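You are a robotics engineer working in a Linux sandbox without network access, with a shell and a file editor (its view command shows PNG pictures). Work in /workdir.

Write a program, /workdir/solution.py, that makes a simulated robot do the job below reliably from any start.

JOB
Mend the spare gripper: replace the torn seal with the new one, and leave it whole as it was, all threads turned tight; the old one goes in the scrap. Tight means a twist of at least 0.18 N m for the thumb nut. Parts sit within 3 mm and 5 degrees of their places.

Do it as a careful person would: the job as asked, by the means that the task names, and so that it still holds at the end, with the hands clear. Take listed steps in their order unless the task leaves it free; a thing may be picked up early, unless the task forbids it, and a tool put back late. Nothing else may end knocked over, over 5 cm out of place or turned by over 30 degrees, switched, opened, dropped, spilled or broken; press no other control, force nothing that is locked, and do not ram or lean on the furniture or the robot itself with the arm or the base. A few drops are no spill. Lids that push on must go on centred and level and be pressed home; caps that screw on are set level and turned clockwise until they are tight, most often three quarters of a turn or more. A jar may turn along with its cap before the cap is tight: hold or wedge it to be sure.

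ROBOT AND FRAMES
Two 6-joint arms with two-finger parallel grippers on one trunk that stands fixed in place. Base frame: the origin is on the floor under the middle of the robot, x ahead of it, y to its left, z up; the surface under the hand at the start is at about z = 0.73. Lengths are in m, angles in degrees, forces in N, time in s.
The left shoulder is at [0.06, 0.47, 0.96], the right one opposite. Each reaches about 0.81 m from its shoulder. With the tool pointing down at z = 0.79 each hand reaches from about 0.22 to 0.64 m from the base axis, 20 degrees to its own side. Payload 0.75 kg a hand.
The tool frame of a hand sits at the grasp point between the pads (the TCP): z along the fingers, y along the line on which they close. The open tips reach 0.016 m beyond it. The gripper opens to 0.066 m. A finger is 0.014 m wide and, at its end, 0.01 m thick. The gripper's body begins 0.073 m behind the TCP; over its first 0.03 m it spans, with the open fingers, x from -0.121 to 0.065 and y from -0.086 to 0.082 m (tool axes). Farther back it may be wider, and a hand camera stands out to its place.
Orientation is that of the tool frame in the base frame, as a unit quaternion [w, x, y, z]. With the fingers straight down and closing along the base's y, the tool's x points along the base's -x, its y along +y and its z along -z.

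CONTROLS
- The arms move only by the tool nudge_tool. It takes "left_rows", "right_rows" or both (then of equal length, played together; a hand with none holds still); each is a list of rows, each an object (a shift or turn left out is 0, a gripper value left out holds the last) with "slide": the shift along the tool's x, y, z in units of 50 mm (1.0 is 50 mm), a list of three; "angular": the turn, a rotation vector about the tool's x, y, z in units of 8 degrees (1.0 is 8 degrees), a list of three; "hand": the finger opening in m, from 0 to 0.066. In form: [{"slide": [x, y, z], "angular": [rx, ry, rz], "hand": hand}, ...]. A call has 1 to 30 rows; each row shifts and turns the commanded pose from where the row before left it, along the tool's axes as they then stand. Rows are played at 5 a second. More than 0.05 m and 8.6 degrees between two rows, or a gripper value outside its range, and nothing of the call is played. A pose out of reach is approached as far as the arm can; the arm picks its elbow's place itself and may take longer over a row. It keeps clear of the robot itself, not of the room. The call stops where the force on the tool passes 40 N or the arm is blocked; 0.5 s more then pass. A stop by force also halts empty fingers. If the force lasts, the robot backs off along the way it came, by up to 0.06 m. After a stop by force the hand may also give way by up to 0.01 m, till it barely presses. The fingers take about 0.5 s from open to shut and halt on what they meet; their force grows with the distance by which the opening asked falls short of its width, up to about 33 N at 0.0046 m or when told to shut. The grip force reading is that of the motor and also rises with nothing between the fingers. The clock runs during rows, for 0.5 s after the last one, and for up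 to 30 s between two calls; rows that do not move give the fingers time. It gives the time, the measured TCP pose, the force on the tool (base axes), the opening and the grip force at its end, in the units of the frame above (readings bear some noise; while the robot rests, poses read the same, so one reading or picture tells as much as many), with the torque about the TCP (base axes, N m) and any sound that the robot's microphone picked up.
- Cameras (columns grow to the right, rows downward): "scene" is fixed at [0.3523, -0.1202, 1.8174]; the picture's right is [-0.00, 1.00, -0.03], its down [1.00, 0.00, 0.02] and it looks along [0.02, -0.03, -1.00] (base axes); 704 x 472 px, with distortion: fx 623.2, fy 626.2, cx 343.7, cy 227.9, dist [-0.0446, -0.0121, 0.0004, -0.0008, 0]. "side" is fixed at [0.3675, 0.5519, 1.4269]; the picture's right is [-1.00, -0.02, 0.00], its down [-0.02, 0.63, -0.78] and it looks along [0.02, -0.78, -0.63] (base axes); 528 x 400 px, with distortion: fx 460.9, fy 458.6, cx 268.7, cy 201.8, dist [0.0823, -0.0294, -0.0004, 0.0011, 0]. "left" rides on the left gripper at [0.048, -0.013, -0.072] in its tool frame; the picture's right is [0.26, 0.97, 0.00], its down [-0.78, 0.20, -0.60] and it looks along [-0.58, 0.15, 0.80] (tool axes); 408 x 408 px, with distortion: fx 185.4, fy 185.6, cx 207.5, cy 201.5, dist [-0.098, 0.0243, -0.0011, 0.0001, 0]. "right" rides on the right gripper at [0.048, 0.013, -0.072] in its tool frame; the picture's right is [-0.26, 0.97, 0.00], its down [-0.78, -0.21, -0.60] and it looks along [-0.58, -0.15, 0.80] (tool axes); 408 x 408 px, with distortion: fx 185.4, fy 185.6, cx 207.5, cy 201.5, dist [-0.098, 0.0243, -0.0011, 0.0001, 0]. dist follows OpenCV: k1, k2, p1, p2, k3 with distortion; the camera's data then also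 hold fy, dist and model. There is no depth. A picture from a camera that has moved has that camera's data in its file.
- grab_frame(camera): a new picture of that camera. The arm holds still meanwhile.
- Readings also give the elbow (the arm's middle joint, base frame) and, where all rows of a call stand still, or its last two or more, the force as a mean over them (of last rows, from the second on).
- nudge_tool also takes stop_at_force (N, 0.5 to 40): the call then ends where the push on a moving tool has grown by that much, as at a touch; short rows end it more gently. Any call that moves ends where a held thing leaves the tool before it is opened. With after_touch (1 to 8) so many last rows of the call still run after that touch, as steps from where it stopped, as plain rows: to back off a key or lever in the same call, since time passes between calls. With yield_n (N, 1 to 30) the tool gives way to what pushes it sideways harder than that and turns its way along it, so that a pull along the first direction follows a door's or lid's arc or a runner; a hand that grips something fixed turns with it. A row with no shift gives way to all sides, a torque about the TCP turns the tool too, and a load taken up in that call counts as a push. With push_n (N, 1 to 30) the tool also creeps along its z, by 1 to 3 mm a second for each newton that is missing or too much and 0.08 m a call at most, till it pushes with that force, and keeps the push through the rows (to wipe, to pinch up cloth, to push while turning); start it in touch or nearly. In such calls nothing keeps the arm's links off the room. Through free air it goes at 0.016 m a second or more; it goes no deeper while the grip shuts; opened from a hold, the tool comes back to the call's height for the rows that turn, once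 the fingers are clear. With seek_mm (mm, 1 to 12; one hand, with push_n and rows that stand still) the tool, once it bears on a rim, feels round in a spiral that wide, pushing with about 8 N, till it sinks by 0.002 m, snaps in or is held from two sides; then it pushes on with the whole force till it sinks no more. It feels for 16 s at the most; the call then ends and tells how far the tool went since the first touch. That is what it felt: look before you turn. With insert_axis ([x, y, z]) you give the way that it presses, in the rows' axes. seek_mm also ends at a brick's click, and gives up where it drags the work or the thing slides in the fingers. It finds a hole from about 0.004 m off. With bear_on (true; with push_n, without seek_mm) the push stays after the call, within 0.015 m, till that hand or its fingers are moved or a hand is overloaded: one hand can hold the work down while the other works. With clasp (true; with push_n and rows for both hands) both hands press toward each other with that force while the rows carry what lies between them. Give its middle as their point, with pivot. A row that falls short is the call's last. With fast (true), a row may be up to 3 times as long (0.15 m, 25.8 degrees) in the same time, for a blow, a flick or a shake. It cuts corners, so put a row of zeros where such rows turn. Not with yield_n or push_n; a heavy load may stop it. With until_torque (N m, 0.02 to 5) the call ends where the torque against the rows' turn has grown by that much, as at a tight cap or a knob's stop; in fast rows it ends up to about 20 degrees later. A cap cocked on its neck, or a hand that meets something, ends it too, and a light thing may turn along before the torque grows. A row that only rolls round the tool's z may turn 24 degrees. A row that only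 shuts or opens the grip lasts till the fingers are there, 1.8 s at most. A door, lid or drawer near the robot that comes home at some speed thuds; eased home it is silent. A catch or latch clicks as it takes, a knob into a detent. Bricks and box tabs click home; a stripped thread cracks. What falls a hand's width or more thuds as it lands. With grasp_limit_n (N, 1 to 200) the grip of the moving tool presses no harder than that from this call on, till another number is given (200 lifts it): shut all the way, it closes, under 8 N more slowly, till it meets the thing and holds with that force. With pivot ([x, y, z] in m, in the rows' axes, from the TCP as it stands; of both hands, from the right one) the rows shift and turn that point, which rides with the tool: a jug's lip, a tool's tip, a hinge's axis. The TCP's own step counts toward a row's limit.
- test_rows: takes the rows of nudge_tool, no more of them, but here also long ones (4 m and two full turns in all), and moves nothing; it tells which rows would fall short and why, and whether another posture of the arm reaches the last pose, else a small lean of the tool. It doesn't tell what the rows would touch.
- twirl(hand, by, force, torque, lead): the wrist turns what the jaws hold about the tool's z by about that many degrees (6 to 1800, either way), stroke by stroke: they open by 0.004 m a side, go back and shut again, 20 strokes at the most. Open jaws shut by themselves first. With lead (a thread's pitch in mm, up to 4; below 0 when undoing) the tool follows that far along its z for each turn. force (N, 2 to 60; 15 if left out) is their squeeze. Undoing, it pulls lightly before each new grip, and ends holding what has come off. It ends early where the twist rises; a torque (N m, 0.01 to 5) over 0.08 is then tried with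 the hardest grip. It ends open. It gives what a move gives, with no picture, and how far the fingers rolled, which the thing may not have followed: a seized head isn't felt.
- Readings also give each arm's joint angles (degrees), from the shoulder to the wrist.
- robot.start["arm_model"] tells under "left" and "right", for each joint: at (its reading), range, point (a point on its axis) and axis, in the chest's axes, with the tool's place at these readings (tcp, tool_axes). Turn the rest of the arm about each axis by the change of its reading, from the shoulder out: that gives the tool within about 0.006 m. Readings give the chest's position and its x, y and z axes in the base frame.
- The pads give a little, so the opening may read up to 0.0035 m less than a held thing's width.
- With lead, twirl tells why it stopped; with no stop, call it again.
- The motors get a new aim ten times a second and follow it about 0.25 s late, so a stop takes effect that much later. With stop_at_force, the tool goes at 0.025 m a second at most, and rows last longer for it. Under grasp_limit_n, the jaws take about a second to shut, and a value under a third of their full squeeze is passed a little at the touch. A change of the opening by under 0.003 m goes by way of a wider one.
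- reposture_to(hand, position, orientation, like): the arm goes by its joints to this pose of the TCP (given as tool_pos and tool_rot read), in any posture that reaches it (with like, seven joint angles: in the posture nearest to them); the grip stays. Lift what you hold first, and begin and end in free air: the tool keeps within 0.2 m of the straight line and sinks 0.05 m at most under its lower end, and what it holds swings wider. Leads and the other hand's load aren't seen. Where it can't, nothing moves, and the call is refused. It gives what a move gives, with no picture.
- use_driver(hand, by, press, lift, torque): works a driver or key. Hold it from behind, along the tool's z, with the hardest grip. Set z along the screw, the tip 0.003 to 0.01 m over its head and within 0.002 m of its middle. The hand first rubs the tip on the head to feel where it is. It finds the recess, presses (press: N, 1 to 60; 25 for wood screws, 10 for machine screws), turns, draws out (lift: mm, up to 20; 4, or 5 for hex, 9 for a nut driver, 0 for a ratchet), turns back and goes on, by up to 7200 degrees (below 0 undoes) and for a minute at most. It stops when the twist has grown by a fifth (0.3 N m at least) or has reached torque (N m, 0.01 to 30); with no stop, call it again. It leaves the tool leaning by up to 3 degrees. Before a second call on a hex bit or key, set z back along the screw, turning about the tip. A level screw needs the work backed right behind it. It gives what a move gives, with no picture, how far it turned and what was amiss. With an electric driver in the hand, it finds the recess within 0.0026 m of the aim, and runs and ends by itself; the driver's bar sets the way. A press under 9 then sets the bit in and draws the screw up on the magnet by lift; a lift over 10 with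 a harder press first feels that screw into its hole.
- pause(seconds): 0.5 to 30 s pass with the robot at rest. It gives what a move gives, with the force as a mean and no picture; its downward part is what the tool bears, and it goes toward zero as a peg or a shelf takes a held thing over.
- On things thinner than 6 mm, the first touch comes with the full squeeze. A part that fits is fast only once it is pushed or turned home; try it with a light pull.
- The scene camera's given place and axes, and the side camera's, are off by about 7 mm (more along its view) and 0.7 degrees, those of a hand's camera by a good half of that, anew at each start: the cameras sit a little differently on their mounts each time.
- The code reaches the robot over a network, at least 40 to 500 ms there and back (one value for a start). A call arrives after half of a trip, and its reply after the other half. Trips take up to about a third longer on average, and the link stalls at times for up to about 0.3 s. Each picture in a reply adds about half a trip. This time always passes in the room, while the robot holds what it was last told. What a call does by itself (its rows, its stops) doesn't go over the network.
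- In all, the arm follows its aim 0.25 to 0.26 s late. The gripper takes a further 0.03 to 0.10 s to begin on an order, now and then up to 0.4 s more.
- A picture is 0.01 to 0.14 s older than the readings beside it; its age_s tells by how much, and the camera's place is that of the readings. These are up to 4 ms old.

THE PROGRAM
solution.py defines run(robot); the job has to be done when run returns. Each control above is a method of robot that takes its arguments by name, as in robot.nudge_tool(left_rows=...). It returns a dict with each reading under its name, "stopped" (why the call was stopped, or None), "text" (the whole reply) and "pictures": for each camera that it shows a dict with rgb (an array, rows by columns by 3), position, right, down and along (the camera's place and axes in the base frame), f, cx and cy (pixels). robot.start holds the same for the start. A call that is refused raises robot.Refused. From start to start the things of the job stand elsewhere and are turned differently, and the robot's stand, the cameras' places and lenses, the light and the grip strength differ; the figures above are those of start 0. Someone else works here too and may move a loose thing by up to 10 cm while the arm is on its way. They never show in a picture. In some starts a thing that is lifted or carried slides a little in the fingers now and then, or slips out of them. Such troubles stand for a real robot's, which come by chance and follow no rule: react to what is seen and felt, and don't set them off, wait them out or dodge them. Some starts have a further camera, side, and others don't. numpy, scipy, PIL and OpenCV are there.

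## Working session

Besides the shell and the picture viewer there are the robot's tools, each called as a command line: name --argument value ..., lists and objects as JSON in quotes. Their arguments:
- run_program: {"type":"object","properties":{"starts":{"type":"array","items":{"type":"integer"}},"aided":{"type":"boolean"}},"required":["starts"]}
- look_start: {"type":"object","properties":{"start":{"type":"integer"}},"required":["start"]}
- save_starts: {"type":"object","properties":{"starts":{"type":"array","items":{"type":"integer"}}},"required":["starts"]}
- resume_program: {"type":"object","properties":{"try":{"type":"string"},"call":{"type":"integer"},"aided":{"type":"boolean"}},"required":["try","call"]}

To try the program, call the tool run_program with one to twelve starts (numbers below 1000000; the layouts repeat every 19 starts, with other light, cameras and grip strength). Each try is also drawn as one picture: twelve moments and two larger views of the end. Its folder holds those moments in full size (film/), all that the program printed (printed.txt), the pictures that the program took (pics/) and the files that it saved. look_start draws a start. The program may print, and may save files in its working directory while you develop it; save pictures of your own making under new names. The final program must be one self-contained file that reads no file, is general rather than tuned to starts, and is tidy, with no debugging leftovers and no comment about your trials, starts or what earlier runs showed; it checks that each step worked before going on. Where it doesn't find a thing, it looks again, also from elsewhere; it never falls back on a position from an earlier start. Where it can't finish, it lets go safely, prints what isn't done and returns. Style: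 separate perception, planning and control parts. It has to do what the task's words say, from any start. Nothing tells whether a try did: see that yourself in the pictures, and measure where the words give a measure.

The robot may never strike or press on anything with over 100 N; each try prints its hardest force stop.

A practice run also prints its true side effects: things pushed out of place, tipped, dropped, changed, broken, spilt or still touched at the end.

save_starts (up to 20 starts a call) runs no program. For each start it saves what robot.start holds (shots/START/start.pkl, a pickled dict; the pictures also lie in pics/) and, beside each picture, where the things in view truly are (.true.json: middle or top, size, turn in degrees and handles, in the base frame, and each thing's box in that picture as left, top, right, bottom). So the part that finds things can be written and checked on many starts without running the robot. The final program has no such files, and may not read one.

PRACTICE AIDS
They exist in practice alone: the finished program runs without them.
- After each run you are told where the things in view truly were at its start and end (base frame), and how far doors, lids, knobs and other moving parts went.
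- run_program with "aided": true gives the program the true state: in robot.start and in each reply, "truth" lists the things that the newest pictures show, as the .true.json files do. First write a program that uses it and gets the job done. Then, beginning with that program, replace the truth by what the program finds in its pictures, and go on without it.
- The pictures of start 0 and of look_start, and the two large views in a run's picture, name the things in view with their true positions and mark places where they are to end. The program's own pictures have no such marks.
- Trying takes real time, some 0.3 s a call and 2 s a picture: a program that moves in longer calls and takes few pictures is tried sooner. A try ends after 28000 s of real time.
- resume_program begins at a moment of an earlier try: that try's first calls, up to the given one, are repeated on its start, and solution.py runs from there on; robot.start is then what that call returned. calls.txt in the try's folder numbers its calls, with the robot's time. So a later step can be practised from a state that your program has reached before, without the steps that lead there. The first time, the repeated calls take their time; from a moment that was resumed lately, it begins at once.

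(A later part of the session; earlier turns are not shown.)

```bash
cd /workdir; ls -la; wc -l src/*.py *.py; cat build.sh
```

```text
total 148
drwxr-xr-x  9 agent agent  4096 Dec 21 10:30 .
drwxr-xr-x 22 root  root   4096 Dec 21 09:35 ..
drwxr-xr-x  2 agent agent  4096 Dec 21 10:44 __pycache__
-rwxr-xr-x  1 agent agent   234 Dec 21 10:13 build.sh
-rw-r--r--  1 agent agent  3726 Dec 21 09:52 dev.py
-rw-r--r--  1 agent agent  1646 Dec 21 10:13 devlog.py
-rw-r--r--  1 agent agent  4227 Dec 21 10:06 exp1.py
-rw-r--r--  1 agent agent  2627 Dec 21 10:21 exp2.py
-rw-r--r--  1 agent agent  1410 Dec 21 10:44 exp3.py
-rw-r--r--  1 agent agent  5473 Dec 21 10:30 expbase.py
-rw-r--r--  1 agent agent   750 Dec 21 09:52 kin_dev.py
-rw-r--r--  1 agent agent  2644 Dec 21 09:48 model_dev.py
-rw-r--r--  1 agent agent   779 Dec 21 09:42 mont.py
drwxr-xr-x  2 agent agent  4096 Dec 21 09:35 pics
drwxr-xr-x 13 agent agent  4096 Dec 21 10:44 runs
drwxr-xr-x 21 agent agent  4096 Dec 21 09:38 shots
-rw-r--r--  1 agent agent 43795 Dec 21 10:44 solution.py
drwxr-xr-x  2 agent agent  4096 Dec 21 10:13 src
drwxr-xr-x  3 agent agent  4096 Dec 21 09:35 start0
-rw-r--r--  1 agent agent   304 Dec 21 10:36 t1.py
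-rw-r--r--  1 agent agent  2072 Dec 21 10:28 t2.py
-rw-r--r--  1 agent agent  1337 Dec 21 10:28 t3.py
-rw-r--r--  1 agent agent  1909 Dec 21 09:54 t4.py
drwxr-xr-x  2 agent agent  4096 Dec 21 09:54 tmp
    93 src/a_geometry.py
   319 src/b_vision.py
    88 src/c_models.py
    91 src/d_calibration.py
    62 src/e_kinematics.py
   130 src/g_arm.py
    72 dev.py
    38 devlog.py
    63 exp1.py
    40 exp2.py
    24 exp3.py
    81 expbase.py
    16 kin_dev.py
    44 model_dev.py
    13 mont.py
   926 solution.py
     5 t1.py
    32 t2.py
    22 t3.py
    30 t4.py
  2189 total
#!/bin/bash
# usage: build.sh main.py [...]  (dev)   |  build.sh final
cd /workdir
if [ "$1" = final ]; then cat src/[a-z]_*.py > solution.py; else cat src/[a-z]_*.py devlog.py "$@" > solution.py; fi
python3 -m py_compile solution.py
```

```bash
cd /workdir; cat src/a_geometry.py src/b_vision.py
```

```text
import numpy as np
import cv2
from scipy.spatial import ConvexHull
from scipy.spatial.transform import Rotation

MM = 1e-3
DEG = np.pi / 180


# ----------------------------------------------------------------------------
# Rigid transforms
# ----------------------------------------------------------------------------

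def pose(position=(0, 0, 0), rotation=None):
    T = np.eye(4)
    T[:3, 3] = position
    if rotation is not None:
        T[:3, :3] = rotation
    return T


def rot(vector):
    return cv2.Rodrigues(np.array(vector, float))[0]


def rotvec(R):
    return Rotation.from_matrix(R).as_rotvec()


def shift(x=0.0, y=0.0, z=0.0):
    return pose((x, y, z))


def turn(x=0.0, y=0.0, z=0.0):
    return pose(rotation=rot((x, y, z)))


def inv(T):
    return pose(-T[:3, :3].T @ T[:3, 3], T[:3, :3].T)


def apply(T, points):
    return np.asarray(points) @ T[:3, :3].T + T[:3, 3]


def step(twist):
    """The transform that shifts by twist[:3] and turns by twist[3:]."""
    return pose(twist[:3], rot(twist[3:]))


def gap(A, B):
    """The twist, in A's own axes, that leads from A to B."""
    D = inv(A) @ B
    return np.r_[D[:3, 3], rotvec(D[:3, :3])]


def skew(v):
    return np.array([[0, -v[2], v[1]], [v[2], 0, -v[0]], [-v[1], v[0], 0]])


def adjoint(T):
    """Maps a twist given in frame T to the frame that T is given in."""
    R = T[:3, :3]
    return np.block([[R, skew(T[:3, 3]) @ R], [np.zeros((3, 3)), R]])


def unit(v):
    v = np.asarray(v, float)
    return v / (np.linalg.norm(v, axis=-1, keepdims=True) + 1e-12)


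def wrap(angle, period=2 * np.pi):
    return (angle + period / 2) % period - period / 2


def yaw_of(T):
    return np.arctan2(T[1, 0] - T[0, 1], T[0, 0] + T[1, 1])


def tilt_of(T):
    return np.arccos(np.clip(T[2, 2], -1, 1))


def upright(position, yaw=0.0):
    return pose(position, rot((0, 0, yaw)))


def spread(shift_mm, turn_deg):
    """A diagonal pose covariance from standard deviations."""
    return np.diag(np.r_[np.broadcast_to(shift_mm, 3) * MM, np.broadcast_to(turn_deg, 3) * DEG] ** 2)


FLIP = turn(y=np.pi)


# ----------------------------------------------------------------------------
# Perception: pictures, shapes and the edge fit
# ----------------------------------------------------------------------------

class Picture:
    """One camera picture with its lens and the pose that was reported for it."""

    def __init__(self, data):
        self.rgb = np.ascontiguousarray(data["rgb"][:, :, :3], np.uint8)
        self.height, self.width = self.rgb.shape[:2]
        self.K = np.array([[data["f"], 0, data["cx"]], [0, data.get("fy", data["f"]), data["cy"]], [0, 0, 1.0]])
        self.dist = np.array(data.get("dist", np.zeros(5)), float)
        axes = np.array([data["right"], data["down"], data["along"]], float).T
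        self.reported = pose(data["position"], Rotation.from_matrix(axes).as_matrix())
        self.lab = self._balanced_lab()
        smooth = cv2.GaussianBlur(self.lab, (0, 0), 0.6)
        self.dx = cv2.Scharr(smooth, cv2.CV_32F, 1, 0, scale=1 / 32)
        self.dy = cv2.Scharr(smooth, cv2.CV_32F, 0, 1, scale=1 / 32)

    def _balanced_lab(self):
        """Lab colours, scaled so that the bench and the walls come out a fixed neutral grey."""
        rgb = self.rgb.astype(np.float32) / 255
        flat = rgb[::3, ::3].reshape(-1, 3)
        top, low = flat.max(1), flat.min(1)
        plain = (top - low < 0.33 * top) & (top < 0.98) & (top > 0.45 * np.percentile(top, 90))
        grey = np.median(flat[plain] if plain.sum() > 50 else flat, 0) + 1e-3
        self.balanced = rgb * (0.62 / grey).astype(np.float32)
        return cv2.cvtColor(np.clip(self.balanced, 0, 1), cv2.COLOR_RGB2Lab)

    def project(self, points):
        """Pixels of points given in the camera's frame."""
        z = np.maximum(points[..., 2], 1e-4)
        x, y = np.clip(points[..., 0] / z, -3, 3), np.clip(points[..., 1] / z, -3, 3)
        k1, k2, p1, p2, k3 = self.dist
        r2 = x * x + y * y
        bounded = np.minimum(r2, 2.0 * (self.width / self.K[0, 0]) ** 2 / 3)
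        radial = 1 + bounded * (k1 + bounded * (k2 + bounded * k3))
        u = x * radial + 2 * p1 * x * y + p2 * (r2 + 2 * x * x)
        v = y * radial + 2 * p2 * x * y + p1 * (r2 + 2 * y * y)
        return np.stack([u * self.K[0, 0] + self.K[0, 2], v * self.K[1, 1] + self.K[1, 2]], -1)

    def rays(self, pixels):
        """Directions (z = 1) in the camera's frame through the given pixels."""
        pixels = np.asarray(pixels, float).reshape(-1, 1, 2)
        stop = (cv2.TERM_CRITERIA_COUNT, 20, 0)
        xy = cv2.undistortPointsIter(pixels, self.K, self.dist, None, None, stop)[:, 0]
        return np.c_[xy, np.ones(len(xy))]

    def inside(self, pixels, border=2):
        u, v = pixels[..., 0], pixels[..., 1]
        return (u > border) & (v > border) & (u < self.width - 1 - border) & (v < self.height - 1 - border)

    @staticmethod
    def sample(image, pixels):
        grid = np.atleast_3d(pixels.T).T.astype(np.float32) if pixels.ndim == 2 else pixels.astype(np.float32)
        values = cv2.remap(image, grid[..., 0], grid[..., 1], cv2.INTER_LINEAR, borderMode=cv2.BORDER_REPLICATE)
        return values[0] if pixels.ndim == 2 else values


# What an edge looks like: the direction, in Lab, in which the inside differs from the outside.
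ANY = (0.0, 0.0, 0.0)
DARK = (-1.0, 0.0, 0.0)
LIGHT = (1.0, 0.0, 0.0)
YELLOW = (0.0, 0.1, 1.0)
BLUE = (0.0, 0.0, -1.0)
NAVY = (-0.7, 0.0, -0.7)
RED = (0.0, 1.0, 0.3)


class Shape:
    """Edge samples of a rigid thing, and the convex solids with which it hides others."""

    FIELDS = ("point", "tangent", "face", "wall", "outward", "look", "outline_only", "crease_only", "weight")

    def __init__(self):
        self.samples = {name: [] for name in self.FIELDS}
        self.solids = []
        self.corners = []

    def add(self, point, tangent, face, wall, outward=None, look=ANY, only=None, weight=1.0):
        """Edge points between two faces; `outward` leads away from the side that `look` describes."""
        count = len(point)
        outward = wall if outward is None else outward
        for name, value in zip(self.FIELDS[:6], (point, unit(tangent), unit(face), unit(wall), unit(outward), look)):
            self.samples[name].append(np.broadcast_to(np.asarray(value, float), (count, 3)))
        for name, value in zip(self.FIELDS[6:], (only == "outline", only == "crease", weight)):
            self.samples[name].append(np.full(count, value))

    def line(self, a, b, face, wall, pitch=2.5 * MM, **options):
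        a, b = np.asarray(a, float), np.asarray(b, float)
        count = max(2, round(float(np.linalg.norm(b - a)) / pitch))
        t = (np.arange(count)[:, None] + 1) / (count + 1)
        self.add(a + t * (b - a), b - a, face, wall, **options)

    def circle(self, centre, radius, up, hole=False, count=32, **options):
        angle = (np.arange(count) + 0.5) * 2 * np.pi / count
        radial = np.c_[np.cos(angle), np.sin(angle), np.zeros(count)]
        wall = -radial if hole else radial
        face = np.array([0, 0, up])
        self.add(np.asarray(centre) + radius * radial, np.cross([0, 0, 1], radial), face,
                 face if hole else wall, outward=-wall if hole else None, **options)

    def opening(self, centre, half_x, half_y, **options):
        """The rim of a rectangular hole in a face that looks up."""
        signs = np.array([[1, 1, 0], [-1, 1, 0], [-1, -1, 0], [1, -1, 0]])
        corner = np.asarray(centre) + signs * [half_x, half_y, 0]
        for k in range(4):
            outward = signs[k] + signs[(k + 1) % 4]
            self.line(corner[k], corner[(k + 1) % 4], (0, 0, 1), (0, 0, 1), outward=outward, **options)

    def solid(self, corners):
        corners = np.asarray(corners, float)
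        self.solids.append(np.unique(np.round(ConvexHull(corners).equations, 7), axis=0))
        self.corners.append(corners)

    def block(self, low, high, z0, z1, top=None, edges="tsb", hides=True, **options):
        """A box, or with `top` a tapered one; `edges` picks its top, side and bottom edges."""
        def ring(lo, hi, z):
            return np.array([[hi[0], hi[1], z], [lo[0], hi[1], z], [lo[0], lo[1], z], [hi[0], lo[1], z]])
        under, over = ring(low, high, z0), ring(*(top or (low, high)), z1)
        walls = [np.cross(under[(k + 1) % 4] - under[k], over[k] - under[k]) for k in range(4)]
        for k in range(4):
            following = (k + 1) % 4
            if "t" in edges:
                self.line(over[k], over[following], (0, 0, 1), walls[k], **options)
            if "b" in edges:
                self.line(under[k], under[following], (0, 0, -1), walls[k], **options)
            if "s" in edges:
                self.line(under[k], over[k], walls[k - 1], walls[k], **options)
        if hides:
            self.solid(np.r_[under, over])

    def cylinder(self, centre, radius, z0, z1):
        angle = np.arange(12) * np.pi / 6
        ring = np.asarray(centre) + radius * np.c_[np.cos(angle), np.sin(angle)]
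        self.solid(np.r_[np.c_[ring, np.full(12, z0)], np.c_[ring, np.full(12, z1)]])

    def include(self, other, T=np.eye(4), edges=True):
        if edges:
            for name in self.FIELDS:
                value = getattr(other, name)
                if name == "point":
                    value = apply(T, value)
                elif name in ("tangent", "face", "wall", "outward"):
                    value = value @ T[:3, :3].T
                self.samples[name].append(value)
        for corners in other.corners:
            self.solid(apply(T, corners))
        return self

    def done(self):
        for name, parts in self.samples.items():
            setattr(self, name, np.concatenate(parts) if parts else np.zeros((0, 3)))
        return self

    def hides(self, eye, points, margin=0.0):
        """Which of the points cannot be seen from the eye; all in the shape's frame."""
        hidden = np.zeros(len(points), bool)
        for planes in self.solids:
            start = planes[:, :3] @ eye + planes[:, 3] - margin
            rate = (points - eye) @ planes[:, :3].T
            with np.errstate(divide="ignore", invalid="ignore"):
                crossing = -start / rate
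            enter = np.where(rate < 0, crossing, 0).max(1)
            leave = np.where(rate >= 0, crossing, 1).min(1)
            hidden |= np.maximum(enter, 0) < np.minimum(leave, 1)
        return hidden


class Outline:
    """The visible edge samples of a shape at pose T in the camera's frame, and how they move with it."""

    def __init__(self, picture, shape, T, blockers=(), spacing=1.5):
        eye = inv(T)[:3, 3]
        sight = unit(eye - shape.point)
        front_face = np.sum(sight * shape.face, 1) > 0
        front_wall = np.sum(sight * shape.wall, 1) > 0
        keep = front_face | front_wall
        keep &= ~(shape.outline_only & front_face & front_wall)
        keep &= ~(shape.crease_only & (front_face != front_wall))
        seen = apply(T, shape.point)
        pixel = picture.project(seen)
        keep &= picture.inside(pixel, 3) & (seen[:, 2] > 0.01)
        index = np.flatnonzero(keep)
        index = index[~shape.hides(eye, shape.point[index], -0.15 * MM)]
        for blocker, place, margin in blockers:
            back = inv(place)
            index = index[~blocker.hides(back[:3, 3], apply(back, seen[index]), margin)]
        R, point = T[:3, :3], shape.point[index]
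        seen, pixel = seen[index], pixel[index]
        lens = np.stack([(picture.project(seen + 1e-5 * axis) - pixel) / 1e-5 for axis in R.T], -1)

        def flow(direction):
            return np.einsum("nij,nj->ni", lens, direction[index])

        along = flow(shape.tangent)
        normal = unit(along[:, ::-1] * [1, -1])
        outline = (front_face != front_wall)[index, None]
        away = np.where(outline, flow(shape.face + shape.wall), flow(shape.outward))
        normal *= np.where(np.sum(normal * away, 1) < 0, -1, 1)[:, None]
        pull = np.einsum("ni,nij->nj", normal, lens)
        self.index, self.pixel, self.normal = index, pixel, normal
        self.jacobian = np.c_[pull, np.cross(point, pull)]
        self.look = shape.look[index]
        self.weight = shape.weight[index] * np.clip(np.linalg.norm(along, axis=1) * 2.5 * MM / spacing, 0.1, 1)


class EdgeEvidence:
    """Colour steps found across each sample of an outline, within `reach` pixels."""

    PITCH = 0.5
    FAINT, CLEAR = 0.8, 3.0

    def __init__(self, picture, outline, reach):
        self.outline = outline
        self.offset = np.arange(-reach, reach + 0.01, self.PITCH)
        normal = outline.normal[:, None]
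        tangent = normal[..., ::-1] * [1, -1]
        grid = outline.pixel[:, None] + self.offset[None, :, None] * normal
        dx = sum(picture.sample(picture.dx, grid + side * tangent) for side in (-0.7, 0.7)) / 2
        dy = sum(picture.sample(picture.dy, grid + side * tangent) for side in (-0.7, 0.7)) / 2
        across = dx * normal[..., :1] + dy * normal[..., 1:]
        lengthwise = dx * tangent[..., :1] + dy * tangent[..., 1:]
        look = outline.look[:, None]
        free = ~outline.look.any(1)[:, None]
        strength = np.where(free, np.linalg.norm(across, axis=2), -np.sum(across * look, 2))
        askew = np.where(free, np.linalg.norm(lengthwise, axis=2), np.abs(np.sum(lengthwise * look, 2)))
        before, here, after = strength[:, :-2], strength[:, 1:-1], strength[:, 2:]
        peak = (here > before) & (here >= after) & (here > self.FAINT)
        straight = np.clip(2 - 3.5 * askew[:, 1:-1] / np.maximum(here, 1e-6), 0, 1)
        excess = np.maximum(here - self.FAINT, 0)
        quality = np.where(peak, straight * excess / (excess + self.CLEAR), 0)
        where = self.offset[1:-1] + self.PITCH * 0.5 * (before - after) / np.minimum(before - 2 * here + after, -1e-9)
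        best = np.argsort(-quality, 1)[:, :max(3, int(reach // 2) + 2)]
        self.quality = np.take_along_axis(quality, best, 1)
        self.where = np.where(self.quality > 0, np.take_along_axis(where, best, 1), 1e3)

    def support(self, moved, sigma):
        """Support from each candidate step when the samples have moved so many pixels."""
        return self.quality * np.exp(-0.5 * ((self.where - moved[..., None]) / sigma) ** 2)

    def score(self, moved, sigma):
        return np.log1p(self.support(moved, sigma).max(-1) / 0.15) @ self.outline.weight

    def equations(self, moved, sigma):
        """Weights and aims (pixels) of the samples for one step of the robust fit."""
        support = self.support(moved, sigma)
        share = support / (support.sum(1, keepdims=True) + 0.1)
        total = share.sum(1)
        return total * self.outline.weight, (share * self.where).sum(1) / np.maximum(total, 1e-9)


class Fit:
    """A shape's pose in the camera's frame, its covariance and how well the picture bears it out."""

    def __init__(self, T, covariance, information=np.zeros((6, 6)), match=0.0, count=0.0, score=0.0):
        self.T, self.covariance, self.information = T, covariance, information
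        self.match, self.count, self.score = match, count, score


EDGE_NOISE = 0.9


def settle_edges(evidence, twist, prior_twist, prior_information, sigmas):
    """Robust least squares on linearised edges; returns the twist and the edges' information."""
    J = evidence.outline.jacobian
    for sigma in sigmas:
        weight, aim = evidence.equations(J @ twist, sigma)
        weight = weight / max(EDGE_NOISE, sigma) ** 2
        information = J.T @ (J * weight[:, None])
        twist = np.linalg.solve(information + prior_information,
                                J.T @ (weight * aim) + prior_information @ prior_twist)
    return twist, information


def polish(picture, shape, T, prior, prior_information, blockers, rounds=2):
    """Draws the shape onto the nearest edges."""
    for _ in range(rounds):
        outline = Outline(picture, shape, T, blockers)
        if len(outline.index) < 6:
            return None
        evidence = EdgeEvidence(picture, outline, 3.5)
        twist, information = settle_edges(evidence, np.zeros(6), gap(T, prior), prior_information, (1.0, 0.8, 0.6, 0.6))
        T = T @ step(twist)
    moved = outline.jacobian @ twist
    off = gap(prior, T)
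    count = outline.weight.sum()
    match = (evidence.support(moved, 0.8).max(1) > 0.12) @ outline.weight / count
    score = 0.5 * (evidence.score(moved, 0.7) - 0.35 * count) - 0.5 * off @ prior_information @ off
    return Fit(T, np.linalg.inv(information + prior_information), information, match, count, score)


def fit_shape(picture, shape, prior, covariance, blockers=(), tries=4):
    """The most likely pose of a shape near a prior one, both in the camera's frame; None if out of sight."""
    outline = Outline(picture, shape, prior, blockers)
    if len(outline.index) < 6:
        return None
    J = outline.jacobian
    prior_information = np.linalg.inv(covariance)
    doubt = np.percentile(np.sqrt(np.einsum("ni,ij,nj->n", J, covariance, J)), 80)
    evidence = EdgeEvidence(picture, outline, float(np.clip(np.ceil(2.5 * doubt + 2), 4, 16)))
    normal = np.random.default_rng(0).standard_normal((300, 6))
    normal[0] = 0
    twists = normal @ np.linalg.cholesky(covariance).T
    coarse = float(np.clip(0.4 * doubt, 1.0, 2.5))
    ranking = np.argsort(-(0.5 * evidence.score(twists @ J.T, coarse) - 0.25 * np.sum(normal ** 2, 1)))
    found = []
    for k in [0, *ranking[:3 * tries]]:
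        twist, _ = settle_edges(evidence, twists[k], np.zeros(6), prior_information, np.geomspace(coarse, 0.7, 6))
        found.append((0.5 * evidence.score(J @ twist, 0.8) - 0.5 * twist @ prior_information @ twist, twist))
    distinct = []
    for _, twist in sorted(found, key=lambda entry: -entry[0]):
        if all(np.abs(J @ (twist - other)).max() > 1.0 for other in distinct):
            distinct.append(twist)
    fits = [polish(picture, shape, prior @ step(twist), prior, prior_information, blockers)
            for twist in distinct[:tries]]
    return max((fit for fit in fits if fit), key=lambda fit: fit.score, default=None)
```

```bash
cd /workdir; cat src/c_models.py src/d_calibration.py src/e_kinematics.py
```

```text
# ----------------------------------------------------------------------------
# Perception: what the things look like
# ----------------------------------------------------------------------------
# Every thing has its frame in the middle of its underside, with its length along y.

BODY_TOP, SEAL_THICK, PLATE_THICK = 112 * MM, 10 * MM, 9 * MM
PLATE_TOP = BODY_TOP + SEAL_THICK + PLATE_THICK
STUD_Y, STUD_RADIUS, STUD_TOP = 63 * MM, 2.9 * MM, 142.5 * MM
POST_Y, POST_HALF, POST_TOP = 24 * MM, 5.9 * MM, 148.8 * MM
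NUT_RADIUS, NUT_HIGH, NUT_COLLAR = 12.5 * MM, 16 * MM, 4 * MM
FINGER_SOCKET, FINGER_HIGH = 26.2 * MM, 78.5 * MM
BLOCK_HIGH = 14 * MM
TIP_REACH = 16 * MM
OPEN = 0.066


def mm(*values):
    return np.array(values, float) * MM


def jaws_shape(width):
    """The robot's own fingers in the tool's frame, with the edges that the hand's camera sees."""
    shape = Shape()
    for side in (1, -1):
        def at(x, y, z):
            return mm(x, side * y, z) + (0, side * width / 2, 0)
        near, far, inner, back = at(8.6, 0, 15.6), at(-1.7, 0, 15.6), at(-23.1, 5.75, -45), at(14.3, 14.6, -15)
        facing = (0.5, 0, -1)
        shape.line(near, far, facing, facing, outward=(0, -side, 0), look=DARK, pitch=1 * MM)
        shape.line(far, inner, facing, facing, outward=(0, -side, 0), look=DARK, pitch=1.5 * MM)
        shape.line(near, back, facing, facing, outward=(1, 0, 0), look=DARK, pitch=1.5 * MM)
        shape.solid([near, far, inner, at(-28, 7, -60), at(18, 24, -33), at(20, 7, -60), at(22, 36, -50),
                     at(-20, 36, -50), at(22, 30, -68), at(-28, 30, -68)])
    return shape.done()


def finger_shape():
    shape = Shape()
    shape.block(mm(-12.9, -12), mm(12.9, 12), 0, FINGER_SOCKET)
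    shape.block(mm(-10, -12.2), mm(10, 7.8), FINGER_SOCKET, FINGER_HIGH, top=(mm(-10, -12.2), mm(10, -4.2)), edges="ts")
    shape.block(mm(-8.6, -14.9), mm(8.6, -12.2), 50.2 * MM, 78.1 * MM, look=RED, only="outline", pitch=1.5 * MM)
    return shape.done()


def nut_shape():
    shape = Shape()
    shape.circle((0, 0, NUT_HIGH), NUT_RADIUS, 1, look=YELLOW, only="outline")
    shape.circle((0, 0, NUT_COLLAR), NUT_RADIUS, -1, look=YELLOW, only="outline")
    shape.circle((0, 0, NUT_HIGH), 3.1 * MM, 1, hole=True, look=NAVY, count=12)
    shape.cylinder((0, 0), NUT_RADIUS, NUT_COLLAR, NUT_HIGH)
    shape.cylinder((0, 0), 7 * MM, 0, NUT_COLLAR)
    return shape.done()


def slab_shape(half, thick, look, hole_look):
    """A cover plate or a seal, with two slots and two holes."""
    shape = Shape()
    if look == ANY:
        shape.block(-half, half, 0, thick, edges="t")
    else:
        shape.block(-half, half, 0, thick, look=look, only="outline")
    for end in (1, -1):
        shape.opening((0, end * 26.95 * MM, thick), 7.7 * MM, 17.1 * MM, look=hole_look, pitch=1.5 * MM)
        shape.circle((0, end * STUD_Y, thick), 4.1 * MM, 1, hole=True, look=hole_look, count=20)
    return shape.done()


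def stand_shape():
    """The foot and the body of the spare gripper."""
    shape = Shape()
    shape.block(mm(-50.5, -70.5), mm(50.5, 70.5), 0, 5.4 * MM, edges="tb", look=NAVY, only="outline")
    shape.block(mm(-23.5, -74.6), mm(23.5, 74.6), 52.7 * MM, BODY_TOP - 2 * MM, only="outline")
    for end in (1, -1):
        post = np.array([0, end * POST_Y])
        shape.block(post - POST_HALF, post + POST_HALF, BODY_TOP, POST_TOP, edges="t", pitch=1.5 * MM)
        shape.circle((0, end * STUD_Y, STUD_TOP - 1.3 * MM), STUD_RADIUS, 1, only="outline", count=12)
        shape.cylinder((0, end * STUD_Y), STUD_RADIUS, BODY_TOP, STUD_TOP - 1.3 * MM)
    shape.cylinder((0, 0), 31 * MM, 5 * MM, 22 * MM)
    shape.cylinder((0, 0), 24 * MM, 22 * MM, 53 * MM)
    return shape.done()


def tray_shape():
    shape = Shape()
    shape.block(mm(-60, -105), mm(60, 105), 0, 30 * MM, edges="tb", look=RED, only="outline", pitch=4 * MM)
    return shape.done()


# ----------------------------------------------------------------------------
# Perception: where the hands truly are
# ----------------------------------------------------------------------------

class Calibration:
    """Kalman filter over each arm's joint offsets and local error, and the place of the spare gripper."""

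    BLOCK = {"left": 0, "right": 12}
    STAND = slice(24, 28)
    LOCAL = spread(1.0, 0.22)
    JITTER = spread(0.35, 0.06)

    def __init__(self, linkages, angles):
        self.linkages = linkages
        self.state = np.zeros(28)
        self.covariance = np.eye(28)
        self.anchor = {}
        for side, first in self.BLOCK.items():
            lever = linkages[side].jacobian(angles[side])[:3]
            information = np.eye(6) / (2.5 * DEG) ** 2 + lever.T @ lever / (10 * MM) ** 2
            self.covariance[first:first + 6, first:first + 6] = np.linalg.inv(information)
            self.covariance[first + 6:first + 12, first + 6:first + 12] = self.LOCAL
            self.anchor[side] = linkages[side].tool(angles[side])

    def place_stand(self, T):
        self.state[self.STAND] = *T[:3, 3], yaw_of(T)
        self.covariance[self.STAND, :] = self.covariance[:, self.STAND] = 0
        self.covariance[self.STAND, self.STAND] = np.diag([0.05, 0.05, 0.005, 10 * DEG]) ** 2

    def stand(self, state=None):
        x, y, z, yaw = (self.state if state is None else state)[self.STAND]
        return upright((x, y, z), yaw)

    def _local(self, side, read, state):
        """The local error, which fades with the distance from where it was seen."""
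        away = gap(self.anchor[side], read)
        keep = np.exp(-np.linalg.norm(away[:3]) / 0.25 - np.linalg.norm(away[3:]) / (150 * DEG))
        return keep, keep * state[self.BLOCK[side] + 6:][:6]

    def true_tool(self, side, q, state=None):
        state = self.state if state is None else state
        linkage = self.linkages[side]
        T = linkage.tool(q + state[self.BLOCK[side]:][:6])
        _, local = self._local(side, linkage.tool(q), state)
        return pose(T[:3, 3] + local[:3], rot(local[3:]) @ T[:3, :3])

    def angles_for(self, side, T):
        """The angles that the motors read when the tool truly is at T."""
        linkage, offsets = self.linkages[side], self.state[self.BLOCK[side]:][:6]
        _, local = self._local(side, linkage.tool(linkage.angles(T) - offsets), self.state)
        return linkage.angles(pose(T[:3, 3] - local[:3], rot(-local[3:]) @ T[:3, :3])) - offsets

    def move_anchor(self, side, q):
        read = self.linkages[side].tool(q)
        keep, local = self._local(side, read, self.state)
        part = slice(self.BLOCK[side] + 6, self.BLOCK[side] + 12)
        self.state[part] = local
        self.covariance[part, :] *= keep
        self.covariance[:, part] *= keep
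        self.covariance[part, part] += (1 - keep ** 2) * self.LOCAL
        self.anchor[side] = read

    def _linearise(self, side, q, mount, state):
        def seen(values):
            return inv(self.true_tool(side, q, values) @ mount) @ self.stand(values)
        T = seen(state)
        slope = np.zeros((6, 28))
        for k in [*range(self.BLOCK[side], self.BLOCK[side] + 12), *range(24, 28)]:
            slope[:, k] = gap(T, seen(state + 1e-4 * np.eye(28)[k])) / 1e-4
        carry = adjoint(inv(mount @ T))
        return T, slope, carry @ self.JITTER @ carry.T

    def expect(self, side, q, mount):
        """The spare gripper's expected pose in a hand camera's frame, and its covariance."""
        self.move_anchor(side, q)
        T, slope, jitter = self._linearise(side, q, mount, self.state)
        return T, slope @ self.covariance @ slope.T + jitter

    def update(self, side, q, mount, fit):
        self.move_anchor(side, q)
        state = self.state.copy()
        noise = np.linalg.inv(fit.information + np.linalg.inv(spread(200, 60)))
        for _ in range(3):
            T, slope, jitter = self._linearise(side, q, mount, state)
            gain = self.covariance @ slope.T @ np.linalg.inv(slope @ self.covariance @ slope.T + jitter + noise)
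            state = self.state + gain @ (gap(T, fit.T) + slope @ (state - self.state))
        self.state = state
        self.covariance -= gain @ slope @ self.covariance
        self.covariance = (self.covariance + self.covariance.T) / 2


# ----------------------------------------------------------------------------
# Planning: the arms' geometry
# ----------------------------------------------------------------------------

def about_y(angle):
    c, s = np.cos(angle), np.sin(angle)
    return np.array([[c, 0, s], [0, 1, 0], [-s, 0, c]])


def about_z(angle):
    c, s = np.cos(angle), np.sin(angle)
    return np.array([[c, -s, 0], [s, c, 0], [0, 0, 1]])


class Linkage:
    """An arm's six angles: waist, shoulder (from upright), elbow, forearm roll, wrist bend and wrist roll."""

    def __init__(self, model, chest):
        points, tcp = apply(chest, model["point"]), apply(chest, model["tcp"])
        self.shoulder = points[1]
        self.upper, self.fore, self.hand = np.linalg.norm(np.diff([*points[[1, 3, 5]], tcp], axis=0), axis=1)
        axes = Rotation.from_matrix(chest[:3, :3] @ np.array(model["tool_axes"]).T).as_matrix()
        joints = [0, 1, 3, 4, 5, 6]
        zero = self.angles(pose(tcp, axes)) - np.array(model["at"])[joints] * DEG
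        self.limits = np.array(model["range"])[joints] * DEG + (zero * [0, 1, 1, 0, 1, 0])[:, None]

    def chain(self, q):
        """The tool's pose, and a point on and the direction of each joint's axis."""
        waist = about_z(q[0])
        upper, fore = waist @ about_y(q[1]), waist @ about_y(q[1] + q[2])
        rolled = fore @ about_z(q[3])
        tool = rolled @ about_y(q[4]) @ about_z(q[5])
        elbow = self.shoulder + self.upper * upper[:, 2]
        wrist = elbow + self.fore * fore[:, 2]
        points = np.array([self.shoulder, self.shoulder, elbow, wrist, wrist, wrist])
        axes = np.array([waist[:, 2], waist[:, 1], waist[:, 1], fore[:, 2], rolled[:, 1], tool[:, 2]])
        return pose(wrist + self.hand * tool[:, 2], tool), points, axes

    def tool(self, q):
        return self.chain(q)[0]

    def jacobian(self, q, point=None):
        T, points, axes = self.chain(q)
        return np.r_[np.cross(axes, (T[:3, 3] if point is None else point) - points).T, axes.T]

    def angles(self, T):
        """The elbow-up angles for a pose of the tool; the arm is stretched out if that lies too far."""
        x, y, z = T[:3, 3] - self.hand * T[:3, 2] - self.shoulder
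        waist, out = np.arctan2(y, x), np.hypot(x, y)
        cosine = (out * out + z * z - self.upper ** 2 - self.fore ** 2) / (2 * self.upper * self.fore)
        elbow = np.arccos(np.clip(cosine, -1, 1))
        shoulder = np.arctan2(out, z) - np.arctan2(self.fore * np.sin(elbow), self.upper + self.fore * np.cos(elbow))
        R = (about_z(waist) @ about_y(shoulder + elbow)).T @ T[:3, :3]
        return np.array([waist, shoulder, elbow, np.arctan2(R[1, 2], R[0, 2]),
                         np.arccos(np.clip(R[2, 2], -1, 1)), np.arctan2(R[2, 1], -R[2, 0])])

    def room(self, q):
        """The least angle by which a posture keeps from a joint's stop, a stretched elbow or a straight wrist."""
        stops = np.minimum(q - self.limits[:, 0], self.limits[:, 1] - q).min()
        return min(stops, q[2] - 14 * DEG, q[4] - 14 * DEG, 80 * DEG - abs(q[3]))
```

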